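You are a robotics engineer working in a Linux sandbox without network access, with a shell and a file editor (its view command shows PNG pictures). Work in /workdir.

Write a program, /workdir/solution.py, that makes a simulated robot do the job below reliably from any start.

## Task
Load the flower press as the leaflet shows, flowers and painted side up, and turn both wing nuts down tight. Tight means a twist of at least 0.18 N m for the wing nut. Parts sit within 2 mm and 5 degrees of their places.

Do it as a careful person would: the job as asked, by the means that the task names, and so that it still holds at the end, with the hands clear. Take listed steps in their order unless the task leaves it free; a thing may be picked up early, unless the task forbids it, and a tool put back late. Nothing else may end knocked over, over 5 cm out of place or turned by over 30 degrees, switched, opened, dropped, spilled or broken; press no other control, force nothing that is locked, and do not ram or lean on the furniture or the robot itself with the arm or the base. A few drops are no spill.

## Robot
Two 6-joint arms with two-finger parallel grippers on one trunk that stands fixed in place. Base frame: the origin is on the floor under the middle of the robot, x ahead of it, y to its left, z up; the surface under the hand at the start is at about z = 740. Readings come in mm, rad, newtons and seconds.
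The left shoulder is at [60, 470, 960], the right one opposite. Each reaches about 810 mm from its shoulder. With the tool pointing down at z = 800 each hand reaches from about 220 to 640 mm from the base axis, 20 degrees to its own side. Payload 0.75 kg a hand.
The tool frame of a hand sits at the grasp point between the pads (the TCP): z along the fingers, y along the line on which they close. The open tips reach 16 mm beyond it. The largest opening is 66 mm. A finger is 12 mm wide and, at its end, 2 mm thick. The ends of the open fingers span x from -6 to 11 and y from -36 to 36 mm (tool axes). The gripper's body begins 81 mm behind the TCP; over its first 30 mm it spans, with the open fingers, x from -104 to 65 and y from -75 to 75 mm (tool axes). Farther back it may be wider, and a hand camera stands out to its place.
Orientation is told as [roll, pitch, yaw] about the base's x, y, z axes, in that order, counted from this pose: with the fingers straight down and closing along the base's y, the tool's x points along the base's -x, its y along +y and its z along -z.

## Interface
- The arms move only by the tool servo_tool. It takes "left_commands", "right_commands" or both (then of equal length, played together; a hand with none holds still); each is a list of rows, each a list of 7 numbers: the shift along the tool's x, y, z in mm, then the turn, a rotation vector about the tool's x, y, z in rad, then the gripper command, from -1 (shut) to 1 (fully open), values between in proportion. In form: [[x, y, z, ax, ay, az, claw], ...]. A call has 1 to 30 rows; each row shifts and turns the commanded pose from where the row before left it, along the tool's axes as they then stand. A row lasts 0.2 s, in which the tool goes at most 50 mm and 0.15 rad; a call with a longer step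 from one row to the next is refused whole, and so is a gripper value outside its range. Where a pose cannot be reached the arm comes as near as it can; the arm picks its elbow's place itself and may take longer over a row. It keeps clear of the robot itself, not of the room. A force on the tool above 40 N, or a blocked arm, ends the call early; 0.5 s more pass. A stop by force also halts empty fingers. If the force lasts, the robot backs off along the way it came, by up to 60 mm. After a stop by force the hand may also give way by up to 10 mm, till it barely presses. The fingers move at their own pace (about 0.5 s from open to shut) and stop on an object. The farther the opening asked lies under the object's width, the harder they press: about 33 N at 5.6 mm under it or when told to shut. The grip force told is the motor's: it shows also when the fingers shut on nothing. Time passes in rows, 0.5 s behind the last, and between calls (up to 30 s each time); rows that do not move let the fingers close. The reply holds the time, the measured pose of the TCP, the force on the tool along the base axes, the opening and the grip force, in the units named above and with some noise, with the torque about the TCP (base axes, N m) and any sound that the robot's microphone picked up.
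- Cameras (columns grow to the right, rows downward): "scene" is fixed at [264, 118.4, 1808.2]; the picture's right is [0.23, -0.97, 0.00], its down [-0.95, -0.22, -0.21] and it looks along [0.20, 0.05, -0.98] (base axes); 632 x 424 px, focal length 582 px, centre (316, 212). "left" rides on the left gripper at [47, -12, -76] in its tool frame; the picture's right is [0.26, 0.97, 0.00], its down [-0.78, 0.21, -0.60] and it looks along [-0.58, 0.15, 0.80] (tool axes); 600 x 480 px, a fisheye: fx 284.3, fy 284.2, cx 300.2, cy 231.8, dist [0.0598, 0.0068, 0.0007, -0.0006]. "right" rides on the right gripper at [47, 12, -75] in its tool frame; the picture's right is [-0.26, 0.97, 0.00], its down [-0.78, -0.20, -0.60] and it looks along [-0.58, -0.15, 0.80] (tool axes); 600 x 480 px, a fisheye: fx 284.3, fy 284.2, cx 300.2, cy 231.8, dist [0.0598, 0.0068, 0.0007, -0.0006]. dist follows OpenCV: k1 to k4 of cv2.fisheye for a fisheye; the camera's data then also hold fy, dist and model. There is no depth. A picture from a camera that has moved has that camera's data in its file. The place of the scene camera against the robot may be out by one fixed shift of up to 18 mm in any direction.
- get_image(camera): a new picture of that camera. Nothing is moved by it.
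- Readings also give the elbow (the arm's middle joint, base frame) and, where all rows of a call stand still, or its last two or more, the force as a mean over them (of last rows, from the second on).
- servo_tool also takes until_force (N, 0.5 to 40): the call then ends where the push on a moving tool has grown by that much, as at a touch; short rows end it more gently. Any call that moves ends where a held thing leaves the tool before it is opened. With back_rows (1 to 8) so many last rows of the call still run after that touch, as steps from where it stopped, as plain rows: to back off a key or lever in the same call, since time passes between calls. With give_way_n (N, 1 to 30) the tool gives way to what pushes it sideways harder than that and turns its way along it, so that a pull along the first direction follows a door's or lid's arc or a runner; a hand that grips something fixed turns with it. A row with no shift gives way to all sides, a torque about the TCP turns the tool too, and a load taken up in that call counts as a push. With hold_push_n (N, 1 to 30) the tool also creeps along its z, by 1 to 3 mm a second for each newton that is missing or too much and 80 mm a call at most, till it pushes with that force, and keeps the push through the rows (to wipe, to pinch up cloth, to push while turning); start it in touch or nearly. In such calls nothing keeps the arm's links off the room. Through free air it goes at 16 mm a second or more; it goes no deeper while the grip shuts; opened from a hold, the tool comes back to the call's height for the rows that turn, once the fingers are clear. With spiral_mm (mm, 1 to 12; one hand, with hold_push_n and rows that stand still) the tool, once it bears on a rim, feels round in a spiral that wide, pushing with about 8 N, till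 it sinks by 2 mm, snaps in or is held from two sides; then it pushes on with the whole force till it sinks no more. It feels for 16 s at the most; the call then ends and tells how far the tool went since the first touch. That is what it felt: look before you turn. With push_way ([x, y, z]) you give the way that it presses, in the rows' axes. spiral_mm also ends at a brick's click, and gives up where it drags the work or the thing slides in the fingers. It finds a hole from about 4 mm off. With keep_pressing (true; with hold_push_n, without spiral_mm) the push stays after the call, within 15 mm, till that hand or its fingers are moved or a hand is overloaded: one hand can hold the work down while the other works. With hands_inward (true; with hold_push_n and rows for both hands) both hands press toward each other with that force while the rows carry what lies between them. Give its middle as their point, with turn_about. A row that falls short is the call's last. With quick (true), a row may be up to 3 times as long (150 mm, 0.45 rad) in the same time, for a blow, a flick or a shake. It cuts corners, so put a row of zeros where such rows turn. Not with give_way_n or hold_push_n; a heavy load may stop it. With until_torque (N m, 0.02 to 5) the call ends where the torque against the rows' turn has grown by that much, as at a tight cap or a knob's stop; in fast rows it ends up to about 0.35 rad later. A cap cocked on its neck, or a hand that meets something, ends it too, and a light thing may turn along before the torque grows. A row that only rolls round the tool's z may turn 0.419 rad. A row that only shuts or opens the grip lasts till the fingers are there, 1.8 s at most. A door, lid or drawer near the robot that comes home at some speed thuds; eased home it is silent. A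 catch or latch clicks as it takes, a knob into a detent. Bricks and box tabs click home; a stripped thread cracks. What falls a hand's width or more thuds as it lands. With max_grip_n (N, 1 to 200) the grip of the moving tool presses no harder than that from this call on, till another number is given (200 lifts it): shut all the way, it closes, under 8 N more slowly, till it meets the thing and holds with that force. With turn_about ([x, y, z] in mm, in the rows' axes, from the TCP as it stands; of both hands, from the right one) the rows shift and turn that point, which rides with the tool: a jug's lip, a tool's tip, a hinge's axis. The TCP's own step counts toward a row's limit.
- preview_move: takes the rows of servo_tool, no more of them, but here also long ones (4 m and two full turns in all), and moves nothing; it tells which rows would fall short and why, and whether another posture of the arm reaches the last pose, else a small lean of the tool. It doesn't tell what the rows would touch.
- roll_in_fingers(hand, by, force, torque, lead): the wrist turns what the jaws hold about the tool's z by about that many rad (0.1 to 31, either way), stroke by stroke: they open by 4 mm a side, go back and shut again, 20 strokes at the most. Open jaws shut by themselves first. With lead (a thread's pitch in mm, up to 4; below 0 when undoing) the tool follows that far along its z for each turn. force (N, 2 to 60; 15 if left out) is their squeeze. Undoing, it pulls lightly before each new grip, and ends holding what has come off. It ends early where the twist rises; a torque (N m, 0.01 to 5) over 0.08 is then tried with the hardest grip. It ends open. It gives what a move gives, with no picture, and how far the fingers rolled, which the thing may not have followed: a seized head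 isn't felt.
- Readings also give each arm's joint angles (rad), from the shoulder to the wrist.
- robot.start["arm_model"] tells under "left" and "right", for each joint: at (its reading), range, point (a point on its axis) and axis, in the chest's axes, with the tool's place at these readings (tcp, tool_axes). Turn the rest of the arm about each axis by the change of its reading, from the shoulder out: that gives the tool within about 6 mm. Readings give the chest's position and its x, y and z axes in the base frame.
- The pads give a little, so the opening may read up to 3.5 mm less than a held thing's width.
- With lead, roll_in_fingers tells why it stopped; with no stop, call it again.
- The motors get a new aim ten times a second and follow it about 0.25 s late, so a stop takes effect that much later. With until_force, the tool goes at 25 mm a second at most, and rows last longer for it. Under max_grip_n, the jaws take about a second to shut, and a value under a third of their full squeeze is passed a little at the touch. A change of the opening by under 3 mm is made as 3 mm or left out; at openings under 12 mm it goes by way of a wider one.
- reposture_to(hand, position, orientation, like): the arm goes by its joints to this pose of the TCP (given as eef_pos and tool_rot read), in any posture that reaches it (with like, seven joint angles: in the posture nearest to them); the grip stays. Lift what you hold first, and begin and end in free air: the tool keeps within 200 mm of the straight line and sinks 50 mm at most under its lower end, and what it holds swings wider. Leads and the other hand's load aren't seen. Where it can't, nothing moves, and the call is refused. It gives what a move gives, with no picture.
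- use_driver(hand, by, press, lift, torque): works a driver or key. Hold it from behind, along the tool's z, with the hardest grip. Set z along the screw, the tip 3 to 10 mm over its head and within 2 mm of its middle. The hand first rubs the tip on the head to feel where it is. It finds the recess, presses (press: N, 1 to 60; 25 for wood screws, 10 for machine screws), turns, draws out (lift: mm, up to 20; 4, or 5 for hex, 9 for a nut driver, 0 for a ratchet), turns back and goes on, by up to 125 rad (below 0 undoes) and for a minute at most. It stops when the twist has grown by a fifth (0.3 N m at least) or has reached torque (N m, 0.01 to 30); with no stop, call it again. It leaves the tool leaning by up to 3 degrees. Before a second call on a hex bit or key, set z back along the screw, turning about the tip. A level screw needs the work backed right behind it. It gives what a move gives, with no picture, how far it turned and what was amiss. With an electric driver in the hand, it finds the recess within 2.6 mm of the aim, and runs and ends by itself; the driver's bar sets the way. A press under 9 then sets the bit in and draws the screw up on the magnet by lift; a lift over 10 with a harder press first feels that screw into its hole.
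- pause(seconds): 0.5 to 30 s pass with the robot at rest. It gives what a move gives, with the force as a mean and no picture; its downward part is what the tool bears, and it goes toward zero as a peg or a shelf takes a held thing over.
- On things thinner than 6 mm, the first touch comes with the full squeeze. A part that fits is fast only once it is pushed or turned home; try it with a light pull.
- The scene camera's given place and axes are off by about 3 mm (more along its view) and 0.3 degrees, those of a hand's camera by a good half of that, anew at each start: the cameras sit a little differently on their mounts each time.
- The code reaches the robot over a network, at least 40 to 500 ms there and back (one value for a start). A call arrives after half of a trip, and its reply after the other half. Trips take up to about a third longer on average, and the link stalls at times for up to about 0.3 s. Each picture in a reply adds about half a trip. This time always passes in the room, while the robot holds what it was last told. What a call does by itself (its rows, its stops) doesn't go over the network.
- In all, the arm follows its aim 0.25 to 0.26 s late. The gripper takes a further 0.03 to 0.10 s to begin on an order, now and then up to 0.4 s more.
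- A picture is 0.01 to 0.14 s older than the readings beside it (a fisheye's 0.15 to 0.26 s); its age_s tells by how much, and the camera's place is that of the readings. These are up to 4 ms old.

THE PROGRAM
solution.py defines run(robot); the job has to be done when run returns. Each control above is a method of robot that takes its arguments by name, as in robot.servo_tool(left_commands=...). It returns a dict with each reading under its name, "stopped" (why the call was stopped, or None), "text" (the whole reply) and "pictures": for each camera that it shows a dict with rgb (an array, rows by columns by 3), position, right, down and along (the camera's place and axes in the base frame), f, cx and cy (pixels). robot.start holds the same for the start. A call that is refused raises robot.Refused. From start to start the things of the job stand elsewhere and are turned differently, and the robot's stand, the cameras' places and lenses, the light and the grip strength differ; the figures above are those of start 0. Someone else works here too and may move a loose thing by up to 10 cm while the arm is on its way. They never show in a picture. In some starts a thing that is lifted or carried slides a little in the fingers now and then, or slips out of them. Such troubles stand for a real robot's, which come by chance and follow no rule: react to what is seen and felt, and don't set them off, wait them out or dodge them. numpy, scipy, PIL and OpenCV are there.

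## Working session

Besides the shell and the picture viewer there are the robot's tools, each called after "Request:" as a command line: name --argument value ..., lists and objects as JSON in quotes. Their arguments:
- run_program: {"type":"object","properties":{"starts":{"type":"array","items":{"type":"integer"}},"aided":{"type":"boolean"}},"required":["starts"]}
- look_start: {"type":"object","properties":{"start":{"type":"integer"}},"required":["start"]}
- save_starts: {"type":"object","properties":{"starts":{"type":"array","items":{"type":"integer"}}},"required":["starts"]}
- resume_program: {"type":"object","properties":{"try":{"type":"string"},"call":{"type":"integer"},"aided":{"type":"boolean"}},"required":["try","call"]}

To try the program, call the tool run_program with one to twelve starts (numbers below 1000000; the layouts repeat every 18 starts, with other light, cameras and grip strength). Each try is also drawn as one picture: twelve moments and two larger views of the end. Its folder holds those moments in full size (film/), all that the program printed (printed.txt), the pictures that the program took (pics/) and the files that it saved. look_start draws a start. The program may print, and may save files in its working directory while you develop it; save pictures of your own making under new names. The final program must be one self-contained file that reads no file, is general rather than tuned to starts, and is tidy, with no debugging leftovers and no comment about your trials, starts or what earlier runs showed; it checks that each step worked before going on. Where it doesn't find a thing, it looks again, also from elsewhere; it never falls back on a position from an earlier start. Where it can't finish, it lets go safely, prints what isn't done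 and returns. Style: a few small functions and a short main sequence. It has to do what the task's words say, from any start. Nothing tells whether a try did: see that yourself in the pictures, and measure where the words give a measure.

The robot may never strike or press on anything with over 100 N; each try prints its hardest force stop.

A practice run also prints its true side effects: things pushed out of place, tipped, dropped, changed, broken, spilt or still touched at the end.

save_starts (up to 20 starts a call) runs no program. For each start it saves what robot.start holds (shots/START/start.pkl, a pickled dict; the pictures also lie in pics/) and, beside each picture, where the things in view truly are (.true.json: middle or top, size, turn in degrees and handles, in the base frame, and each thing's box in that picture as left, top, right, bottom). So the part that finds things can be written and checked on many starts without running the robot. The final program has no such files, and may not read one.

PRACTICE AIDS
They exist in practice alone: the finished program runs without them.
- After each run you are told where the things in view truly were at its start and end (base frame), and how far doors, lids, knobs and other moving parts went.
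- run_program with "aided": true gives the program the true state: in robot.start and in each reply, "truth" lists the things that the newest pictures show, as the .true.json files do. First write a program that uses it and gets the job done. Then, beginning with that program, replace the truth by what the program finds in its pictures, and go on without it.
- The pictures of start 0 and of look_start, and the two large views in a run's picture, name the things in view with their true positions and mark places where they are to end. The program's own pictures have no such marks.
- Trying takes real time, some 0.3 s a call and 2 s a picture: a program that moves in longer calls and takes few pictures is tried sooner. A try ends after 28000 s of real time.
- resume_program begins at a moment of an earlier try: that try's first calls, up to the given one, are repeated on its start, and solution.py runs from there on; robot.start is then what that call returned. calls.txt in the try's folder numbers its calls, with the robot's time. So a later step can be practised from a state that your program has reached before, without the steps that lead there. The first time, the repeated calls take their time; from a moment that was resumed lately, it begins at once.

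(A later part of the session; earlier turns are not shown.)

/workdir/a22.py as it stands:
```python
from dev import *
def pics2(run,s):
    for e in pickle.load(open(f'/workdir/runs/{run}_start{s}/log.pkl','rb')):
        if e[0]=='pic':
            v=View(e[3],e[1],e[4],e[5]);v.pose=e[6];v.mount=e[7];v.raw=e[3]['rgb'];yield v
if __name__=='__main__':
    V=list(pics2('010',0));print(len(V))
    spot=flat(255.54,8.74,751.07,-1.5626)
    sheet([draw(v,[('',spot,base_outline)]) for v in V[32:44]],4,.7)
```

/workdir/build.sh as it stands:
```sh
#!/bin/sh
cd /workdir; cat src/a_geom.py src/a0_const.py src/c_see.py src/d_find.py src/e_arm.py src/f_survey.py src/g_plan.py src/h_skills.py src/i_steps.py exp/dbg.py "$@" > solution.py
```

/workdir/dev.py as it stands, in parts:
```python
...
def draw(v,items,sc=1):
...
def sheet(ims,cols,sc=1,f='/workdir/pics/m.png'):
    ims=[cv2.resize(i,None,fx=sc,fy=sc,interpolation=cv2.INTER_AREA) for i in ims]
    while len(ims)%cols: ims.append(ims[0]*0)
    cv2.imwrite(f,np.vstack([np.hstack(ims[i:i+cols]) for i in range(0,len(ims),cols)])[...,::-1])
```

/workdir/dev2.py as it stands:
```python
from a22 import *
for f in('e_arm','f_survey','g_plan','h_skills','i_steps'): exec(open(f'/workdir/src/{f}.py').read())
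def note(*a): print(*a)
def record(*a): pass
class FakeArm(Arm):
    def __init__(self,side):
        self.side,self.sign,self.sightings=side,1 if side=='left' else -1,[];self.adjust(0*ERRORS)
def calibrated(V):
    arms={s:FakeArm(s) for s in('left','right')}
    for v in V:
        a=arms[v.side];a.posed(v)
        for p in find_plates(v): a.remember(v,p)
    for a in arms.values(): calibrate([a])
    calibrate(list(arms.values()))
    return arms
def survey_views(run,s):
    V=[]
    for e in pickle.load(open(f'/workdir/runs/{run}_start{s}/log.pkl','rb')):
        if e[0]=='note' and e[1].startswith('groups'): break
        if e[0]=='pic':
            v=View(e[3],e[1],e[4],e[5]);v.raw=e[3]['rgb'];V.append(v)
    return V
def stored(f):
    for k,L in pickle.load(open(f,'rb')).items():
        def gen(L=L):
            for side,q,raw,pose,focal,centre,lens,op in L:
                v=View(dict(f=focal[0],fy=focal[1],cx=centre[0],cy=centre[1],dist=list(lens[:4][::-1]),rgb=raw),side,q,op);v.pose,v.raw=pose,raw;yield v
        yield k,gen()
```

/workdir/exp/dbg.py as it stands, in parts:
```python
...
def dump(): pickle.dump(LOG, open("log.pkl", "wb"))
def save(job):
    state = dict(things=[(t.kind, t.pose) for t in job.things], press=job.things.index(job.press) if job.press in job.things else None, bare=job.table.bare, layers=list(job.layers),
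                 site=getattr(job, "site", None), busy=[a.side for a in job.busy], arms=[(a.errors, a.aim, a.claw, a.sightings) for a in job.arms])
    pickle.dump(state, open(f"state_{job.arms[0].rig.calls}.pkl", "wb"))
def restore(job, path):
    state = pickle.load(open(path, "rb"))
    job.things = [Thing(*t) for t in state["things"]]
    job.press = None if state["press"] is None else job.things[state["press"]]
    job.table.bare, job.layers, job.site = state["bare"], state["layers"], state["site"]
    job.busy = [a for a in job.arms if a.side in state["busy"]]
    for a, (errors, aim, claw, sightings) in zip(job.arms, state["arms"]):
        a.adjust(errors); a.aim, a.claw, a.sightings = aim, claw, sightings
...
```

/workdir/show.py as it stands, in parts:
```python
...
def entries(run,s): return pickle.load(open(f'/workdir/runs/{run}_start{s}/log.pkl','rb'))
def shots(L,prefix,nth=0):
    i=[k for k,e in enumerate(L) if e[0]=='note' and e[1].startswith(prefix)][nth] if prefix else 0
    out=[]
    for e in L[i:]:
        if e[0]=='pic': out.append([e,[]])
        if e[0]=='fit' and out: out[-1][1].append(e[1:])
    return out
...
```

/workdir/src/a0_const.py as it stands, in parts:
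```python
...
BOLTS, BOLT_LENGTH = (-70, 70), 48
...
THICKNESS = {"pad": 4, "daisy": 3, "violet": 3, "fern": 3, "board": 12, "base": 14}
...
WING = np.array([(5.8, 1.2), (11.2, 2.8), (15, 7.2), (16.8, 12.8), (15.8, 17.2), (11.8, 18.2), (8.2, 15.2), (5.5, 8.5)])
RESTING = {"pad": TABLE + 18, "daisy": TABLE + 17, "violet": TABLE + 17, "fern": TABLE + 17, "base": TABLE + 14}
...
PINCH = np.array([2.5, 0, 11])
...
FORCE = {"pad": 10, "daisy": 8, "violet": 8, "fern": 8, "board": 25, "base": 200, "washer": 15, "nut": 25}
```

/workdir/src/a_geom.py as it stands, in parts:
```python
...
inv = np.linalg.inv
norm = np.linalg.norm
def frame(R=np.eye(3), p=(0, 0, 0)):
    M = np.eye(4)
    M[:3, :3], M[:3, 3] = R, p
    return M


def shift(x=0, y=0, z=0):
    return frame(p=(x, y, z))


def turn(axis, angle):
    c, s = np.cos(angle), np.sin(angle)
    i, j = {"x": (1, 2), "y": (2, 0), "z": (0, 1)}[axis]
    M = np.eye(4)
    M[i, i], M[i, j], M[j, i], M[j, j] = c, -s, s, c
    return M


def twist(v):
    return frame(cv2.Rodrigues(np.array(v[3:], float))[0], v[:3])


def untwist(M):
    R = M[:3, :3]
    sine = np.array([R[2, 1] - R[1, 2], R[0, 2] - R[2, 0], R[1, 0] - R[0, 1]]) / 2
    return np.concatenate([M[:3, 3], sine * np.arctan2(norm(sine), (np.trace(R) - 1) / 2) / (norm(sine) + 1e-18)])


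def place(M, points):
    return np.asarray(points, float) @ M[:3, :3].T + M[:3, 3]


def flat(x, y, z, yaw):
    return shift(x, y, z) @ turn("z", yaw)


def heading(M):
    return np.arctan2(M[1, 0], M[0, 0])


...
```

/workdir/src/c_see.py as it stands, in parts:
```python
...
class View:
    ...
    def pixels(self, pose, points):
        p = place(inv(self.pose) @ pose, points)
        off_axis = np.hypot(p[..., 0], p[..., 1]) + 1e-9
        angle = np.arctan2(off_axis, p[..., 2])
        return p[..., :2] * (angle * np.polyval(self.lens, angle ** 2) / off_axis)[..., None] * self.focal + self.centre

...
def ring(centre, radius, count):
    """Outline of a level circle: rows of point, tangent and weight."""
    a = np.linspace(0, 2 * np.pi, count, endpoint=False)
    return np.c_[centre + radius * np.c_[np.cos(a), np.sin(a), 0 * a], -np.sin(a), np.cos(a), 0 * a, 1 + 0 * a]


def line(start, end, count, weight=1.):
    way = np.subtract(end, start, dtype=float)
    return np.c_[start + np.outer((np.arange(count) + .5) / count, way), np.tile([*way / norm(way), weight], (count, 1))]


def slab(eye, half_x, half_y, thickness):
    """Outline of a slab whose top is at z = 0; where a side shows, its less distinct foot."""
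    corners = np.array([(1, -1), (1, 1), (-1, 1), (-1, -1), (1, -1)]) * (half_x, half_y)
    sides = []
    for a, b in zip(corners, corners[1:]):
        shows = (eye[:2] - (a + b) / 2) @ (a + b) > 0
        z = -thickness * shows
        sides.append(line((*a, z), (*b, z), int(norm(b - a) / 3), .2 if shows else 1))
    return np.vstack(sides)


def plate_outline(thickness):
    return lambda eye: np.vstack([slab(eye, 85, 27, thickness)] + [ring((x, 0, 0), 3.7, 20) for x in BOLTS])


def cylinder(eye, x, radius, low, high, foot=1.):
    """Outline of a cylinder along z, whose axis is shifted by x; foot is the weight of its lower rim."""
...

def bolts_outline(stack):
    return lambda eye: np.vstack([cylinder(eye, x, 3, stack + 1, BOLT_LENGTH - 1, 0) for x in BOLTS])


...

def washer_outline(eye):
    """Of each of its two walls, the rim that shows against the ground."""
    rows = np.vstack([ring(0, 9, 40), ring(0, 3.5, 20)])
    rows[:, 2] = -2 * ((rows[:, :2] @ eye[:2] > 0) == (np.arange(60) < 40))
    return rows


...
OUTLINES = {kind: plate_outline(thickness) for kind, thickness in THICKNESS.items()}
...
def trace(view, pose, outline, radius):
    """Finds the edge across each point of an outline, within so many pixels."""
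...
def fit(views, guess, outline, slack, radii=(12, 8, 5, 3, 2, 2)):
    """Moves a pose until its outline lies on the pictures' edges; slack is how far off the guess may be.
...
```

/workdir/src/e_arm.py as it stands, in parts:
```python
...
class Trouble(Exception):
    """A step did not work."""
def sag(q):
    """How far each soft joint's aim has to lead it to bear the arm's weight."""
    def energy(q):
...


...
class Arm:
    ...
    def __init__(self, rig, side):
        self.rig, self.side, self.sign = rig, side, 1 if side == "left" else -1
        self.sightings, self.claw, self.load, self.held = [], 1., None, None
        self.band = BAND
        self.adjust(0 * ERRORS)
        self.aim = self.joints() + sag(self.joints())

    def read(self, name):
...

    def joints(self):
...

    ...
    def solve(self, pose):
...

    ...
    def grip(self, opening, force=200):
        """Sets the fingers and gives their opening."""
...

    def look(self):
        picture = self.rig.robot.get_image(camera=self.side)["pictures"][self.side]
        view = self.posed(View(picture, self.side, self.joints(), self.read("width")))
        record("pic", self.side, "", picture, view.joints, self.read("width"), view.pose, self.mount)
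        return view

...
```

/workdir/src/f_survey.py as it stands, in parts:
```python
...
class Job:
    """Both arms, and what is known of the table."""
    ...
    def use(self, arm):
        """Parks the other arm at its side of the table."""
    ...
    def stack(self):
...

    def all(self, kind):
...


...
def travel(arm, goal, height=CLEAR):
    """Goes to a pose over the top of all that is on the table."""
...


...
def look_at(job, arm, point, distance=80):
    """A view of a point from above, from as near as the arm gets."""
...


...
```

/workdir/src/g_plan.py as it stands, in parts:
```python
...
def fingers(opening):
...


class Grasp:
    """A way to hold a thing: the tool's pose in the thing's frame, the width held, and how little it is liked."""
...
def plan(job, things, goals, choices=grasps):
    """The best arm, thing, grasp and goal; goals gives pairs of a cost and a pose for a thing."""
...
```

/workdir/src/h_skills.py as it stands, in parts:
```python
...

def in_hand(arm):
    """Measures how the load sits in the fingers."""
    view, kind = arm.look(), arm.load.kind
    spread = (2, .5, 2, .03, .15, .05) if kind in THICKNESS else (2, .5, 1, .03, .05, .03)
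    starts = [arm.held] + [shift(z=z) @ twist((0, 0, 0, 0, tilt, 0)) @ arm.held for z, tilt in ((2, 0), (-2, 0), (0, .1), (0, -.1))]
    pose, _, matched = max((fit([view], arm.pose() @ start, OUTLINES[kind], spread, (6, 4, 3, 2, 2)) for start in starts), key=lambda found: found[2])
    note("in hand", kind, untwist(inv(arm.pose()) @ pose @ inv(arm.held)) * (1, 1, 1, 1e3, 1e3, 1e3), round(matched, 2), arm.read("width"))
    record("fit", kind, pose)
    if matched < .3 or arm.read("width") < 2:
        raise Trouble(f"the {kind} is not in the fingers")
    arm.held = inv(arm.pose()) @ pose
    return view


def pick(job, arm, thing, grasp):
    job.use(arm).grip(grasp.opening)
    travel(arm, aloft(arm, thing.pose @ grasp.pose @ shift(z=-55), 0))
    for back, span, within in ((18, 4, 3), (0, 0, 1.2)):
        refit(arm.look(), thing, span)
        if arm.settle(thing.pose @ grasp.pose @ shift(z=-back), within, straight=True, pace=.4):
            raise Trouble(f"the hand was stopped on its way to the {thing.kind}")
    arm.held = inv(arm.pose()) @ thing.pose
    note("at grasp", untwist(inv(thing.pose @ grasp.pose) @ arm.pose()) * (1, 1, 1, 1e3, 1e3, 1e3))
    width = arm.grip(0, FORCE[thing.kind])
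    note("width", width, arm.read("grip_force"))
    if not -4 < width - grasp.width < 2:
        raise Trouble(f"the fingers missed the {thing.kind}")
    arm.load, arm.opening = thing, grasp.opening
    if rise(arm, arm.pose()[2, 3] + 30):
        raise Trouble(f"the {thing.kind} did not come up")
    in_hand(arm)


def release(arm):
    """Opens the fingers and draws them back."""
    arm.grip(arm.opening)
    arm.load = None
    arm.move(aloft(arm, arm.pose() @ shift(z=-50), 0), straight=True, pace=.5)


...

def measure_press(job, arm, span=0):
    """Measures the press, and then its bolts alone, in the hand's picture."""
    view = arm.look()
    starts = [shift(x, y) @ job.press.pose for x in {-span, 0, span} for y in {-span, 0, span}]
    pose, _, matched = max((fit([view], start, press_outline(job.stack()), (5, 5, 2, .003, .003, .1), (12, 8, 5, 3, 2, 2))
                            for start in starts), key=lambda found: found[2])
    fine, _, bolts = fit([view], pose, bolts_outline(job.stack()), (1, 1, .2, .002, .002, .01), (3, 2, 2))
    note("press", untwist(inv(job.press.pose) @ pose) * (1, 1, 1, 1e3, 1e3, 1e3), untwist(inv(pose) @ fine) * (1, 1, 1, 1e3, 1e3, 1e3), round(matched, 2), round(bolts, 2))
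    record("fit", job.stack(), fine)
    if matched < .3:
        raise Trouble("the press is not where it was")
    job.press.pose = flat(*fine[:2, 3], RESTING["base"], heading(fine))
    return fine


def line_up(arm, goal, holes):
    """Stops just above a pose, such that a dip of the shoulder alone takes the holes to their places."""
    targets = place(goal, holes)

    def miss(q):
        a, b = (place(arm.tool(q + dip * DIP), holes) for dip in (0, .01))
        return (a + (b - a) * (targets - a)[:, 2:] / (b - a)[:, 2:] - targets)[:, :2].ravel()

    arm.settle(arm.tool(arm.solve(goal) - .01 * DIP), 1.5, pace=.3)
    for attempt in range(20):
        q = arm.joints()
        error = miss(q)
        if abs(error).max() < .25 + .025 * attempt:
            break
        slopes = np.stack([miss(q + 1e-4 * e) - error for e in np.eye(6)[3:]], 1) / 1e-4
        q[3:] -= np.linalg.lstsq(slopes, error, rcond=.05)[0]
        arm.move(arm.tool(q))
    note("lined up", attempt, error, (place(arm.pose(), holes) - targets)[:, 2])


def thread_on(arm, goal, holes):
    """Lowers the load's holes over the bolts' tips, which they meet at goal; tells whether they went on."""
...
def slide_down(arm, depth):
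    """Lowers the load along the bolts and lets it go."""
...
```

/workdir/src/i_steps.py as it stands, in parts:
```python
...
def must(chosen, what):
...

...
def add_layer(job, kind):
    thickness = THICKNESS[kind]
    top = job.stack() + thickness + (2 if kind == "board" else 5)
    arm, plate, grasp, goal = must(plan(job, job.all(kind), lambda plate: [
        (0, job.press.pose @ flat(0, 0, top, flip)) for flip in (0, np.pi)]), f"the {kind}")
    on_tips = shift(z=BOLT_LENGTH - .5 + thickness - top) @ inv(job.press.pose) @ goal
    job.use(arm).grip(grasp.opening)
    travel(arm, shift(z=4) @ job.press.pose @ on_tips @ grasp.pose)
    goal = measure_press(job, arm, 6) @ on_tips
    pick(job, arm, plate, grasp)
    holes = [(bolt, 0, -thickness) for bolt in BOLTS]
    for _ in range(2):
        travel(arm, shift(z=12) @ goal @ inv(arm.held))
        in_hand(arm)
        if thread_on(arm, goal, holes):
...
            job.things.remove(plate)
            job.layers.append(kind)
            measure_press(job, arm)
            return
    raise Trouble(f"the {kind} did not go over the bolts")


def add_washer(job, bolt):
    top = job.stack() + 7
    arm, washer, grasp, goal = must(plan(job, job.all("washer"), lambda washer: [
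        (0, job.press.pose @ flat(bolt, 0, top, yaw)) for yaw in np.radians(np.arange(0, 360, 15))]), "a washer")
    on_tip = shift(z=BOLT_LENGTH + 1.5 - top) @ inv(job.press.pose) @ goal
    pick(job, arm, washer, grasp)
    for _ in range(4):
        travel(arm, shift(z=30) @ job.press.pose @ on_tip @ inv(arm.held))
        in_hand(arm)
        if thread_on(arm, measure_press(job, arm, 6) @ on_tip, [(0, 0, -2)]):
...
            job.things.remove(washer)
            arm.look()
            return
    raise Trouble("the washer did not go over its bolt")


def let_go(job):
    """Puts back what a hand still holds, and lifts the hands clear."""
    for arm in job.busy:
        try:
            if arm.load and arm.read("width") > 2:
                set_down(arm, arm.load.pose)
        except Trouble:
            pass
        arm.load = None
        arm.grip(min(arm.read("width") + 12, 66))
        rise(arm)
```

View /workdir/pics/m.png

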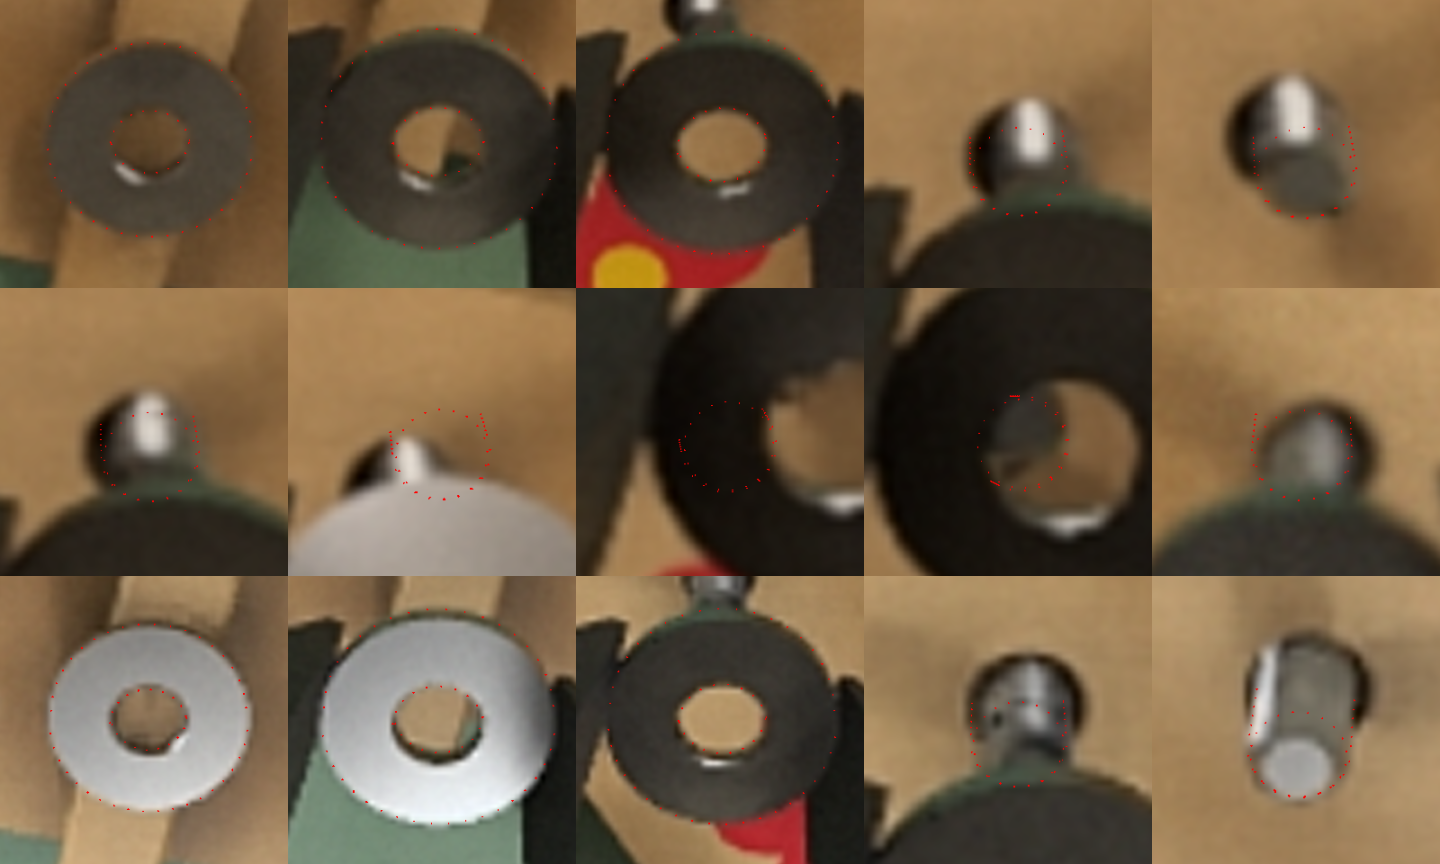

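```bash
cd /workdir && cat > ed.py <<'E'
def sub(f,a,b,n=1):
    s=open(f).read(); assert a in s,(f,a); open(f,'w').write(s.replace(a,b) if n==0 else s.replace(a,b,n))
def between(f,a,b,new):
    s=open(f).read();i=s.index(a);j=s.index(b,i) if b else len(s);open(f,'w').write(s[:i]+new+s[j:])
K,C,D,E,F,G,H,I=[f'/workdir/src/{x}.py' for x in('a0_const','c_see','d_find','e_arm','f_survey','g_plan','h_skills','i_steps')]
E
python - <<'E'
from ed import *
between(C,'def slab','def plate_outline','''def slab(eye, thickness):
    """Outline of a plate whose top is at z = 0; where a side shows, its edges are less distinct."""
    corners = np.array([(1, -1), (1, 1), (-1, 1), (-1, -1), (1, -1)]) * (85, 27)
    sides = []
    for a, b in zip(corners, corners[1:]):
        shows = (eye[:2] - (a + b) / 2) @ (a + b) > 0
        for z in {-thickness * shows, 0 if thickness > 8 else -thickness * shows}:
            sides.append(line((*a, z), (*b, z), 45, .2 if shows else 1))
    return np.vstack(sides)


''')
sub(C,'slab(eye, 85, 27, thickness)','slab(eye, thickness)')
between(C,'def bolts_outline','def washer_outline','''def bolts_outline(stack, bolts=BOLTS):
    """Outline of the bolts, with their flat tips, as far as they stand out of a stack."""
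    return lambda eye: np.vstack([part for x in bolts for part in (cylinder(eye, x, 3, stack + 1, BOLT_LENGTH - 1, 0), ring((x, 0, BOLT_LENGTH), 2, 16))])


def press_outline(stack):
    """Outline of the base, whose top is at z = 0, under a stack of some height."""
    return lambda eye: np.vstack([slab(eye, THICKNESS["base"] + stack) + (0, 0, stack, 0, 0, 0, 0), bolts_outline(stack)(eye)])


''')
between(H,'def measure_press','def line_up','''def measure_press(job, view, span=0, bolts=BOLTS):
    """Measures the press, and then its bolts alone."""
    pose, _, matched = best_fit(view, around(job.press.pose, span), press_outline(job.stack()), (5, 5, 1.5, .003, .003, .1), (10, 6, 4, 2, 2))
    fine, _, metal = fit([view], pose, bolts_outline(job.stack(), bolts), (.5, .5, .1, .001, .001, .007 * len(bolts) - .006), (3, 2, 2))
    note("press", untwist(inv(job.press.pose) @ pose) * (1, 1, 1, 1e3, 1e3, 1e3), untwist(inv(pose) @ fine) * (1, 1, 1, 1e3, 1e3, 1e3), round(matched, 2), round(metal, 2))
    record("fit", job.stack(), fine)
    if matched < .45:
        raise Trouble("the press is not where it was")
    job.press.pose = flat(*fine[:2, 3], RESTING["base"], heading(fine))
    return fine


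def rehearse(job, arm, grasp, goal, bolts):
    """Measures the bolts with the empty hand, from where it will bring them a part; goal is in the press's frame."""
    job.use(arm).grip(66)
    if len(bolts) == 1:
        measure_press(job, look_at(job, arm, job.press.pose[:3, 3] + (0, 0, job.stack())), 6)
    travel(arm, shift(z=6) @ job.press.pose @ goal @ grasp.pose)
    return measure_press(job, arm.look(), 6 * (len(bolts) - 1), bolts) @ goal


''')
open(C,'a').write('''

def best_fit(view, guesses, *arguments):
    return max((fit([view], guess, *arguments) for guess in guesses), key=lambda found: found[2])


def around(pose, span):
    return [shift(x, y) @ pose for x in {-span, 0, span} for y in {-span, 0, span}]
''')
between(H,'def in_hand','def pick','''def in_hand(arm):
    """Measures how the load sits in the fingers."""
    view, kind = arm.look(), arm.load.kind
    pinch = shift(*PINCH)
    slips = [np.eye(4)] + [pinch @ turn("y", tilt) @ inv(pinch) for tilt in (.1, -.1)] + [shift(z=z) for z in (2, -2)]
    spread = (2, 2, 2, .15, .15, .05) if kind in THICKNESS else (.7, .7, .1, .02, .02, .02)
    pose, _, matched = best_fit(view, [arm.pose() @ slip @ arm.held for slip in slips[:5 if kind in THICKNESS else 1]], OUTLINES[kind], spread, (6, 4, 3, 2, 2))
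    note("in hand", kind, untwist(inv(arm.pose()) @ pose @ inv(arm.held)) * (1, 1, 1, 1e3, 1e3, 1e3), round(matched, 2), arm.read("width"), (inv(arm.pose()) @ pose)[:3, 3])
    record("fit", kind, pose)
    if matched < .35 or not arm.holds():
        raise Trouble(f"the {kind} is not in the fingers")
    arm.held = inv(arm.pose()) @ pose


''')
sub(H,'''    width = arm.grip(0, FORCE[thing.kind])
    note("width", width, arm.read("grip_force"))
    if not -4 < width - grasp.width < 2:
        raise Trouble(f"the fingers missed the {thing.kind}")
    arm.load, arm.opening = thing, grasp.opening
''','''    arm.grip(0, FORCE[thing.kind])
    arm.load, arm.grasp = thing, grasp
    if not arm.holds():
        raise Trouble(f"the fingers missed the {thing.kind}")
''')
sub(H,'arm.grip(arm.opening)','arm.grip(arm.grasp.opening)')
sub(E,'''    def look(self):''','''    def holds(self):
        return self.load and -4 < self.read("width") - self.grasp.width < 2

    def look(self):''')
sub(E,'self.sightings, self.claw, self.load, self.held = [], 1., None, None','self.sightings, self.claw = [], 1.\n        self.load = self.grasp = self.held = None')
sub(I,'if arm.load and arm.read("width") > 2:','if arm.holds():')
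sub(I,'''    job.use(arm).grip(grasp.opening)
    travel(arm, shift(z=4) @ job.press.pose @ on_tips @ grasp.pose)
    goal = measure_press(job, arm, 6) @ on_tips
''','''    goal = rehearse(job, arm, grasp, on_tips, BOLTS)
''')
sub(I,'            measure_press(job, arm)\n','            measure_press(job, arm.look())\n')
between(I,'def add_washer','def let_go','''def add_washer(job, bolt):
    top = job.stack() + 7
    arm, washer, grasp, goal = must(plan(job, job.all("washer"), lambda washer: [
        (0, job.press.pose @ flat(bolt, 0, top, yaw)) for yaw in np.radians(np.arange(0, 360, 15))]), "a washer")
    goal = rehearse(job, arm, grasp, shift(z=BOLT_LENGTH + 1.5 - top) @ inv(job.press.pose) @ goal, [bolt])
    pick(job, arm, washer, grasp)
    travel(arm, shift(z=12) @ goal @ inv(arm.held))
    in_hand(arm)
    if not thread_on(arm, goal, [(0, 0, -2)]):
        raise Trouble("the washer did not go over its bolt")
    slide_down(arm, (arm.pose() @ arm.held)[2, 3] - RESTING["base"] - top)
    job.things.remove(washer)
    measure_press(job, arm.look(), 0, [bolt])


''')
E
cat > exp/e12.py <<'E'


ROLL = np.eye(6)[5]


def nut_grasps(nut):
    return [Grasp((PINCH[0] * side, 0, 12), 34, 0, 90 + 90 * side) for side in (1, -1)]


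def status(arm, tag):
    r = arm.rig.reply
    note(tag, "t", r["time"], "lag", (arm.aim - arm.joints() - sag(arm.joints())) * 1e3, "q5", arm.joints()[5].round(3), "pos", arm.pose()[:3, 3], "F", arm.read("contact_force"), "T", arm.read("torque"), "w", arm.read("width"),
         [t for t in r["text"].split("\n") if "sound" in t or "heard" in t])


def seat_nut(job, bolt):
    arm, nut, grasp, goal = must(plan(job, job.all("nut"), lambda nut: [
        (0, job.press.pose @ flat(bolt, 0, BOLT_LENGTH, yaw)) for yaw in np.radians(np.arange(0, 360, 15))], nut_grasps), "a nut")
    goal = goal @ turn("z", arm.solve(goal @ grasp.pose)[5] + np.pi / 2)
    goal = rehearse(job, arm, grasp, inv(job.press.pose) @ goal, [bolt])
    pick(job, arm, nut, grasp)
    travel(arm, shift(z=12) @ goal @ inv(arm.held))
    in_hand(arm)
    line_up(arm, goal @ inv(arm.held), place(arm.held, [(0, 0, 0)]))
    status(arm, "lined")
    note("goal", goal[:3, 3], "nut", (arm.pose() @ arm.held)[:3, 3])
    return arm, goal


def body(robot):
    job = Job(robot)
    restore(job, "/workdir/runs/016_start8/state_409.pkl")
    for bolt in BOLTS:
        note("STEP washer", bolt, job.arms[0].rig.calls)
        add_washer(job, bolt)
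    save(job)
    note("STEP nut", job.arms[0].rig.calls)
    arm, goal = seat_nut(job, 70)
    save(job)
    pickle.dump((arm.side, arm.held, goal), open("nut.pkl", "wb"))
E
./build.sh exp/e12.py; python - <<'E'
from dev2 import *
exec(open('exp/e12.py').read())
for g in nut_grasps(None): print(g.pose[:3,3])
E
```

```text
[ 0.  0. 23.]
[-0.  0. 23.]
```

Request:
resume_program --try "016_start8" --call 409 --aided true

```text
start 8: the program ran to its end; ended at 939 s after 103 calls; force stops 0; side effects: press nut2 is still touched; picture: runs/017_start8/film.png
truly, at the start (base frame, mm): press base middle [551.0, -50.0, 771.0], turned -19.0 degrees; cardboard pad middle [539.0, 163.0, 756.0], turned -17.0 degrees; daisy blotter middle [506.0, -292.0, 755.0], turned -14.0 degrees; cardboard pad middle [488.0, -375.0, 756.0], turned -15.0 degrees; violet blotter middle [621.0, 405.0, 755.0], turned -17.0 degrees; cardboard pad middle [566.0, 244.0, 756.0], turned -18.0 degrees; fern blotter middle [524.0, -209.0, 755.0], turned -13.0 degrees; cardboard pad middle [594.0, 324.0, 756.0], turned -20.0 degrees; painted board middle [557.0, -536.0, 746.0], turned -90.0 degrees; washer middle [370.0, 47.0, 755.0], turned -114.0 degrees; washer middle [396.0, -44.0, 755.0], turned -99.0 degrees; wing nut middle [352.0, 212.0, 747.0], turned 122.0 degrees; wing nut middle [299.0, 102.0, 747.0], turned 69.0 degrees; drying rest middle [497.0, -333.0, 747.0], turned -102.0 degrees; washer rest middle [379.0, 67.0, 747.0], turned -114.0 degrees; washer rest middle [393.0, -65.0, 747.0], turned -99.0 degrees
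truly, at the end (base frame, mm): press base middle [271.0, 1.0, 771.0], turned 90.0 degrees; cardboard pad middle [270.0, 2.0, 776.0], turned -90.0 degrees; cardboard pad middle [271.0, 1.0, 769.0], turned 90.0 degrees; violet blotter middle [271.0, 2.0, 766.0], turned -90.0 degrees; cardboard pad middle [271.0, 2.0, 763.0], turned -90.0 degrees; fern blotter middle [271.0, 1.0, 773.0], turned 89.0 degrees; cardboard pad middle [271.0, 2.0, 756.0], turned -90.0 degrees; painted board middle [270.0, 0.0, 784.0], turned 90.0 degrees; washer middle [271.0, 71.0, 791.0], turned -180.0 degrees; washer middle [270.0, -69.0, 791.0], turned 1.0 degrees; wing nut middle [340.0, 208.0, 749.0], turned 136.0 degrees; wing nut middle [272.0, -68.0, 818.0], turned 62.0 degrees; washer rest middle [393.0, -65.0, 747.0], turned -99.0 degrees; washer rest middle [379.0, 67.0, 747.0], turned -114.0 degrees; drying rest middle [497.0, -333.0, 747.0], turned -103.0 degrees; drying rest middle [580.0, 284.0, 747.0], turned -109.0 degrees
```

```bash
cd /workdir && cut -c1-220 runs/017_start8/notes.txt; ls runs/017_start8; tail -2 runs/017_start8/calls.txt;  python show.py 017 8 'STEP washer' 0 '[1,4,5,7,9,11,21,22,24,25,26,27]' 200 100 440 300 1.6 4
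```

```text
STEP washer -70 0
plan ('left', 'washer', array([368.,  47., 756.]), 0.0, np.float64(2.6), array([270.,  71., 798.]))
press [ 0.78 -0.38  0.45 -0.28 -0.56  8.97] [-0.42  0.69 -0.01 -0.12  0.04  0.61] 0.66 0.49
press [ 0.74 -0.25  0.47 -0.82 -4.3  -3.71] [-0.39  0.32 -0.   -0.06 -0.1  -0.09] 0.68 0.28
refit washer [ 0.39 -0.4  -0.1  -0.96  5.61  0.  ] 0.87
refit washer [ 0.55  0.19 -0.06 -0.47  2.92  0.  ] 0.84
at grasp [-0.03 -0.14 -0.65 -1.65 -0.41 -0.22]
in hand washer [ 0.95  0.3   0.01 -0.72  1.51  0.  ] 0.7 17.3 [ 3.51  0.42 11.66]
in hand washer [ 0.1   0.04 -0.01 -0.55 -3.55 -0.  ] 0.67 17.3 [ 3.57  0.47 11.66]
lined up 7 [-0.2  -0.29] [5.61]
in hand washer [-0.59  0.48  0.02 -1.33  6.63 -0.  ] 0.49 17.3 [ 3.05  0.96 11.65]
SUNK washer [4.99] [0.6, -0.1, 0.8]
in hand washer [-0.18  0.    0.02 -1.97  5.35  0.  ] 0.46 17.3 [ 2.94  0.99 11.66]
press [-1.68 -1.04  0.53 -0.64 -1.69  5.21] [-0.21  0.29 -0.   -0.04 -0.04 -0.08] 0.6 0.53
STEP washer 70 39
plan ('right', 'washer', array([395., -44., 756.]), 0.0, np.float64(2.8), array([268., -68., 798.]))
press [ 0.11 -0.59 -0.57  1.1  -1.72  5.48] [-0.36  0.2   0.   -0.04 -0.09  6.58] 0.7 0.39
press [-0.07  0.05 -0.03 -1.06 -0.69 -9.53] [-0.17  0.4   0.01 -0.07 -0.08  0.11] 0.69 0.28
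refit washer [ 1.91 -0.66 -0.21 -1.94 -6.4   0.  ] 0.84
refit washer [-0.7   1.02 -0.24 -0.1  -7.55  0.  ] 0.73
at grasp [-0.67 -0.33 -0.88  1.71 -2.9   3.23]
in hand washer [-0.63 -0.44 -0.01  1.07 -0.77 -0.  ] 0.56 17.3 [ 2.56 -0.12 11.86]
in hand washer [-0.08 -0.06  0.01  0.54  1.47 -0.  ] 0.62 17.3 [ 2.5  -0.18 11.87]
lined up 1 [-0.06  0.15] [3.93]
in hand washer [-0.33  0.39  0.02  0.03  5.18 -0.  ] 0.54 17.3 [ 2.23  0.21 11.87]
SUNK washer [5.74] [0.9, 2.0, -1.4]
in hand washer [-0.09 -0.01  0.01 -0.38  4.32  0.  ] 0.51 17.3 [ 2.19  0.21 11.87]
press [ 1.81 -0.39 -0.49 -0.41 -0.18 -9.95] [-0.08  0.38  0.   -0.06 -0.04  0.11] 0.57 0.23
STEP nut 73
plan ('right', 'nut', array([ 295., -181.,  740.]), 0, np.float64(0.0), array([268., -69., 802.]))
press [ 0.15 -0.11 -0.56 -0.28 -1.09 -3.19] [-0.33  0.18  0.01 -0.03 -0.03 -2.98] 0.71 0.4
press [-0.32  0.31  1.32  0.25 -0.02  6.69] [-0.    0.03  0.   -0.01 -0.01  0.01] 0.64 0.46
refit nut [ -1.77  -1.75  -0.04   1.05   3.87 -20.23] 0.62
refit nut [ 0.05 -0.21 -0.1   0.41  4.3  -9.26] 0.58
at grasp [-0.6  -0.28  0.19 -0.38 -2.49  0.11]
in hand nut [  0.42  -0.33  -0.     0.06 -12.69  -3.81] 0.57 32.7 [ 0.79 -0.06 22.81]
in hand nut [-0.05 -0.32 -0.   -5.99 -3.23 -3.25] 0.62 32.7 [ 0.66 -0.25 22.82]
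lined up 7 [0.36 0.34] [5.27]
lined t 939.4 lag [-0.21 -0.07  0.16  1.17  1.25 -0.21] q5 -1.545 pos [268.09 -66.99 831.39] F [0.2, 0.9, -1.2] T [0.08, -0.1, 0.02] w 32.7 []
goal [268.13 -68.83 803.32] nut [269.29 -66.88 808.59]
calls.txt
film
film.png
log.pkl
notes.txt
nut.pkl
pics
printed.txt
solution.py
state_103.pkl
state_73.pkl
511 937.8 s servo_tool
512 939.4 s servo_toolTraceback (most recent call last):
  File "/workdir/show.py", line 20, in <module>
    e,F=S[k];im=draw(view(e),[('',p,outline_of(kk)) for kk,p in F],max(sc,1));z=max(sc,1)
        ~^^^
IndexError: list index out of range
```

View /workdir/pics/m.png

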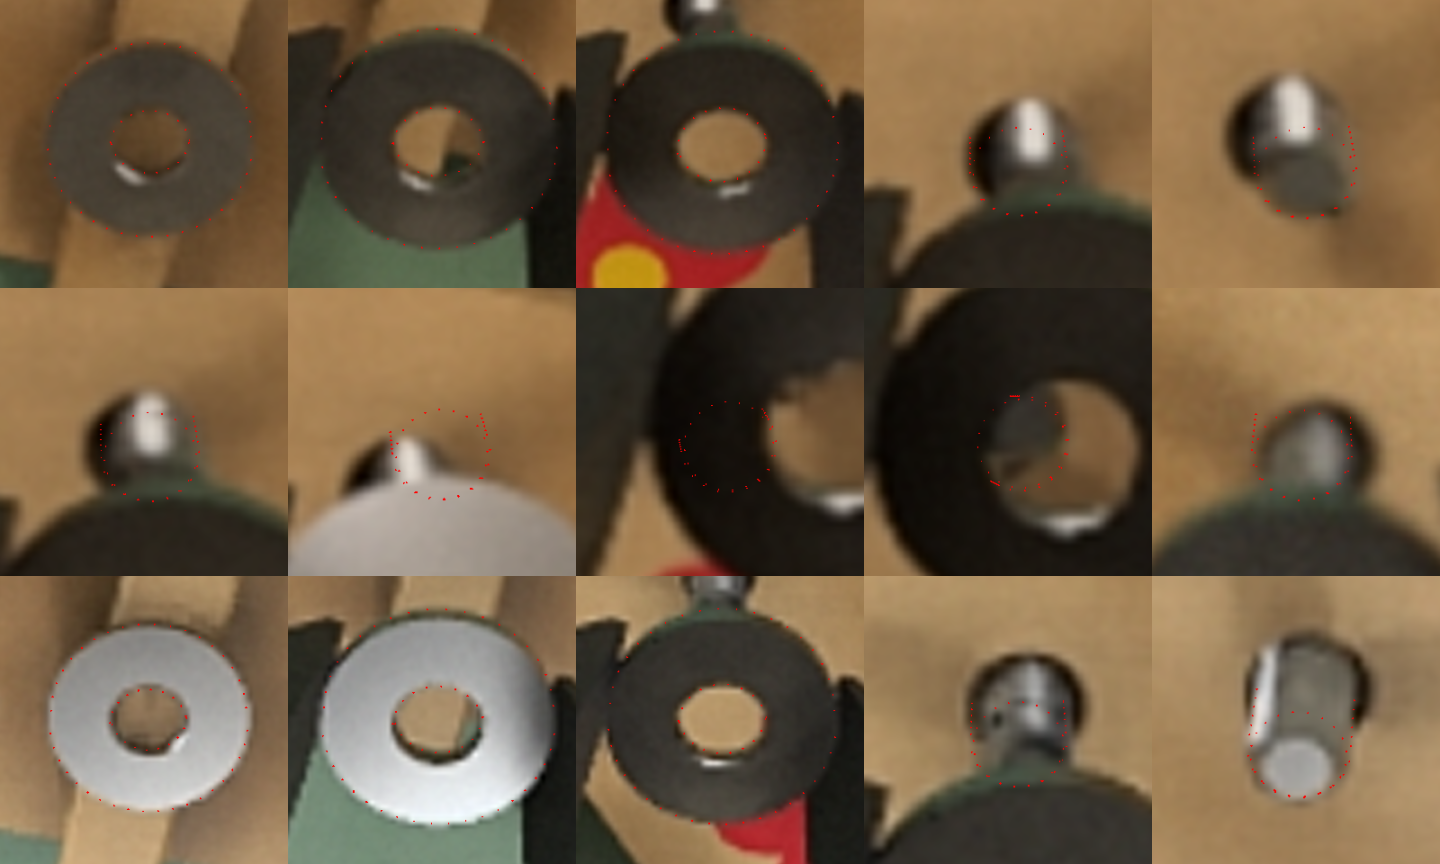

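```bash
cd /workdir; python show.py 017 8 'STEP washer' 0 '[1,6,9,11,19,21,23,25]' 220 90 400 270 2.1 4
```

```text
(no output)
```

View /workdir/pics/m.png

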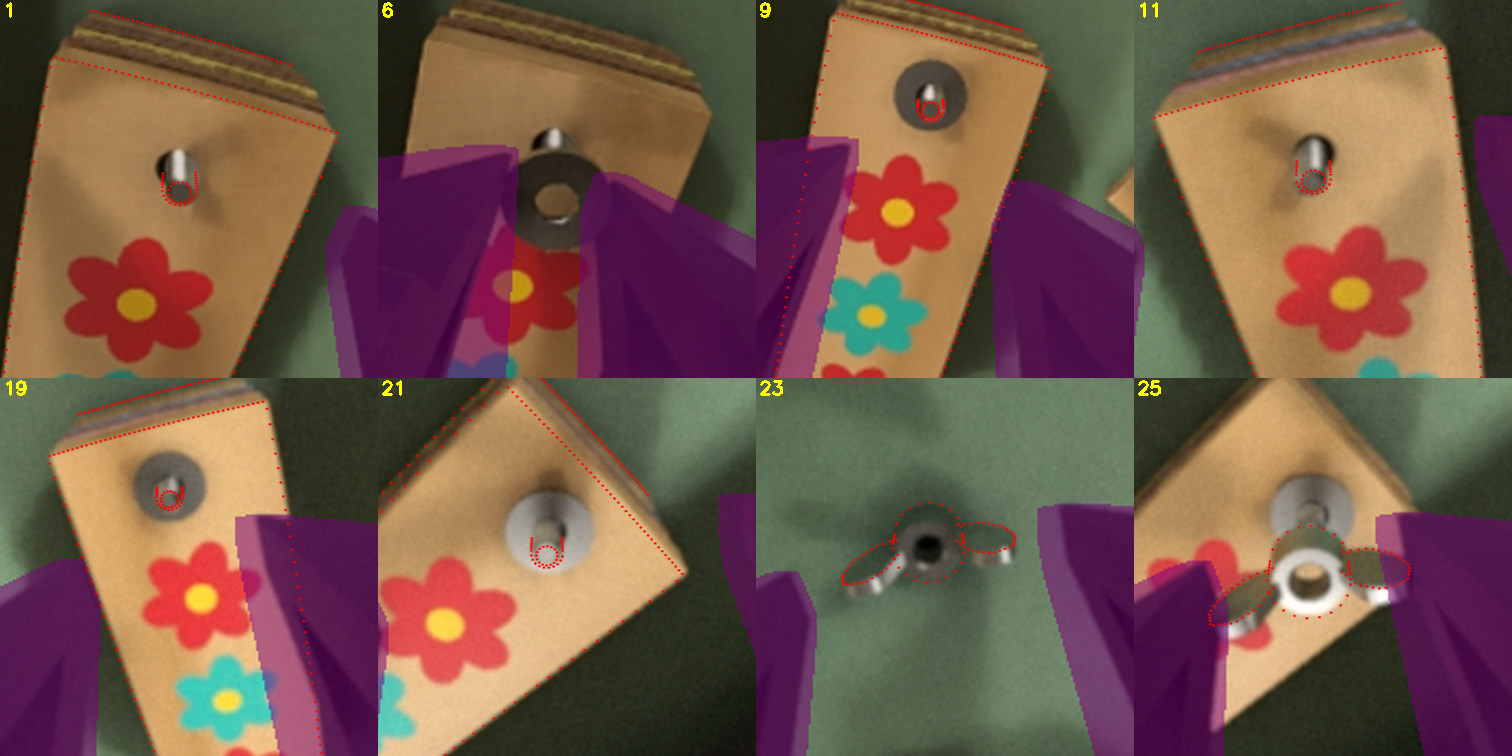

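```bash
cd /workdir && cat > a51.py <<'E'
from show import *
S=shots(entries('017',8),'STEP washer');S4=shots(entries('016',4),'STEP stand_nuts');S8=shots(entries('016',8),'STEP stand_nuts')
def crop(e,c,r=44,sc=5.5):
    return cv2.resize(e[3]['rgb'][c[1]-r:c[1]+r,c[0]-r:c[0]+r],None,fx=sc,fy=sc,interpolation=cv2.INTER_CUBIC)
def at(x):
    v=view(x[0]);return crop(x[0],v.pixels(x[1][0][1],np.array([0,0,9.])).astype(int))
sheet([at(S[24]),at(S[25]),at(S4[3]),at(S4[6]),at(S8[2]),at(S8[3])],3)
E
python a51.py
```

```text
(no output)
```

View /workdir/pics/m.png

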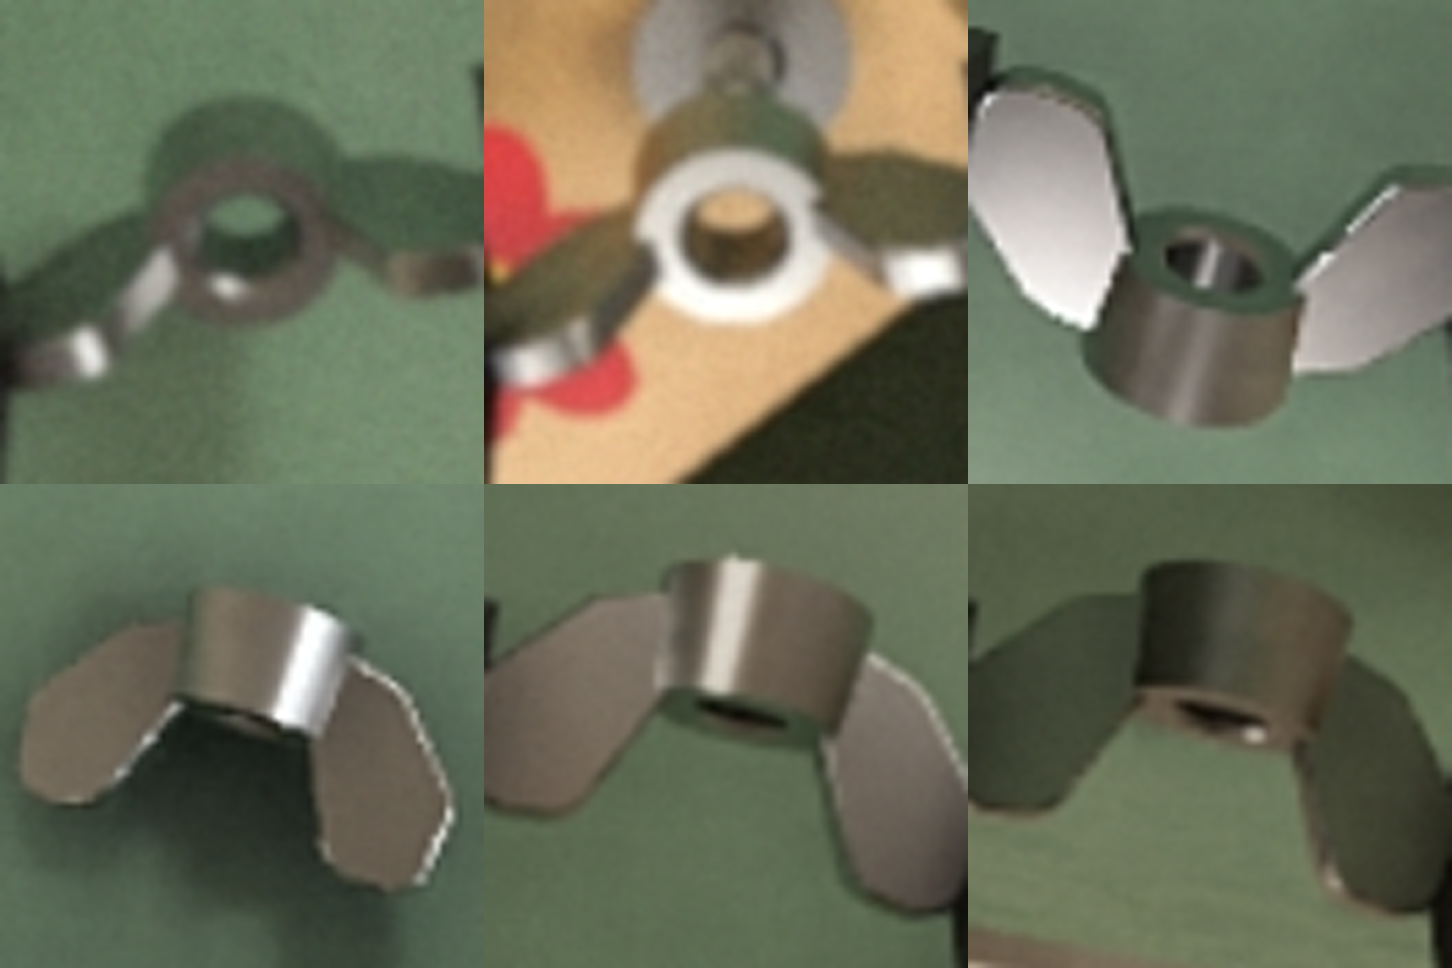

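```bash
cd /workdir && cat > a52.py <<'E'
from show import *
def model(P):
    R0,R1,H,RH,T=P[:5];W=P[5:].reshape(-1,2)
    def outline(eye):
        rows=[]
        for z,r,faces in((0,R0,eye[2]<0),(H,R1,eye[2]>H)):
            rim=ring((0,0,z),r,24)
            rows+=[rim,ring((0,0,z),RH,16)] if faces else [rim[rim[:,:2]@eye[:2]>0]]
        face=T*np.sign(eye[0])
        for side in(1,-1):
            for a,b,a0,b0 in zip(W,W[1:],WING,WING[1:]):
                shows=(b0[1]-a0[1])*(side*eye[1]-a0[0])-(b0[0]-a0[0])*(eye[2]-a0[1])>0
                rows+=[line((x,side*a[0],a[1]),(x,side*b[0],b[1]),4,.5 if shows else 1) for x in([face,-face] if shows else [face])]
        return np.vstack(rows)
    return outline
data=[]
for run,s in(('016',4),('016',8),('016',13),('016',11),('017',8)):
    for e,F in shots(entries(run,s),''):
        for k,p in F:
            if k=='nut':
                v=view(e)
                if norm(v.pose[:3,3]-p[:3,3])<125: data.append([v,p])
print(len(data))
P=np.r_[6.6,5.7,9,3.2,1.4,WING.ravel()];P0=P.copy()
for it in range(8):
    N=np.eye(len(P))*.5;g=.5*(P-P0);ms=[]
    for d in data:
        v=d[0];d[1],_,m=fit([v],d[1],model(P),(1,1,1,.05,.05,.05),(3,2,2));ms.append(m)
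        if m<.5: continue
        eye=(inv(d[1])@v.pose)[:3,3];rows=model(P)(eye)
        pts,edge,across,w,found=trace(v,d[1],model(P),2)
        idx=[np.argmin(norm(rows[:,:3]-p,axis=1)) for p in pts]
        def miss(x):
            r=model(P+x[6:])(eye)
            return ((v.pixels(d[1]@twist(x[:6]),r[idx,:3])-edge)*across).sum(1)
        r=miss(np.zeros(6+len(P)));J=np.stack([miss(1e-4*e)-r for e in np.eye(6+len(P))],1)/1e-4
        W=w*found/(1+(r/.5)**2);A=(J.T*W)@J+np.diag(np.r_[1,1,1,400,400,400,np.zeros(len(P))]);b=(J.T*W)@r
        Si=inv(A[:6,:6]);N+=A[6:,6:]-A[6:,:6]@Si@A[:6,6:];g+=b[6:]-A[6:,:6]@Si@b[:6]
    N[11,11]+=1e4;g[11]+=1e4*(P[11]-17)
    P=P-np.linalg.solve(N,g);print(np.round(np.percentile(ms,[10,50,90]),2),P)
ims=[]
for v,p in data[::max(len(data)//12,1)][:12]:
    u=v.pixels(p,np.array([0,0,9.])).astype(int);ims.append(draw(v,[('',p,model(P))],3)[(u[1]-58)*3:(u[1]+58)*3,(u[0]-58)*3:(u[0]+58)*3])
sheet(ims,4)
E
python a52.py
```

```text
25
[0.4  0.47 0.51] [ 6.83  5.82  8.84  3.27  1.4   5.75  1.36 11.24  3.18 15.    7.32 17.   12.32 15.67 17.47 11.7  18.08  8.43 15.54  5.43  8.53]
[0.45 0.53 0.58] [ 6.88  5.86  8.75  3.28  1.37  5.74  1.38 11.33  3.36 15.2   7.65 17.   12.04 15.77 17.48 11.61 18.01  8.59 15.78  5.37  8.55]
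[0.48 0.55 0.63] [ 6.91  5.92  8.62  3.3   1.36  5.74  1.36 11.36  3.38 15.38  7.95 17.   11.73 15.87 17.43 11.56 17.93  8.68 15.91  5.35  8.57]
[0.49 0.57 0.67] [ 6.92  5.97  8.5   3.32  1.35  5.75  1.35 11.35  3.35 15.52  8.14 17.   11.39 15.95 17.39 11.55 17.87  8.73 16.    5.36  8.56]
[0.53 0.61 0.67] [ 6.93  6.02  8.42  3.36  1.35  5.75  1.35 11.36  3.36 15.65  8.3  17.   11.06 16.06 17.34 11.56 17.83  8.76 16.08  5.36  8.56]
[0.55 0.62 0.69] [ 6.93  6.05  8.37  3.38  1.36  5.74  1.36 11.36  3.38 15.72  8.43 17.   10.85 16.12 17.31 11.59 17.83  8.8  16.16  5.35  8.57]
[0.56 0.63 0.71] [ 6.92  6.07  8.34  3.39  1.36  5.73  1.39 11.34  3.38 15.73  8.44 17.   10.63 16.21 17.28 11.63 17.82  8.85 16.24  5.34  8.57]
[0.56 0.62 0.7 ] [ 6.91  6.08  8.33  3.39  1.36  5.72  1.42 11.31  3.39 15.65  8.35 17.   10.49 16.27 17.26 11.65 17.81  8.89 16.32  5.33  8.58]
```

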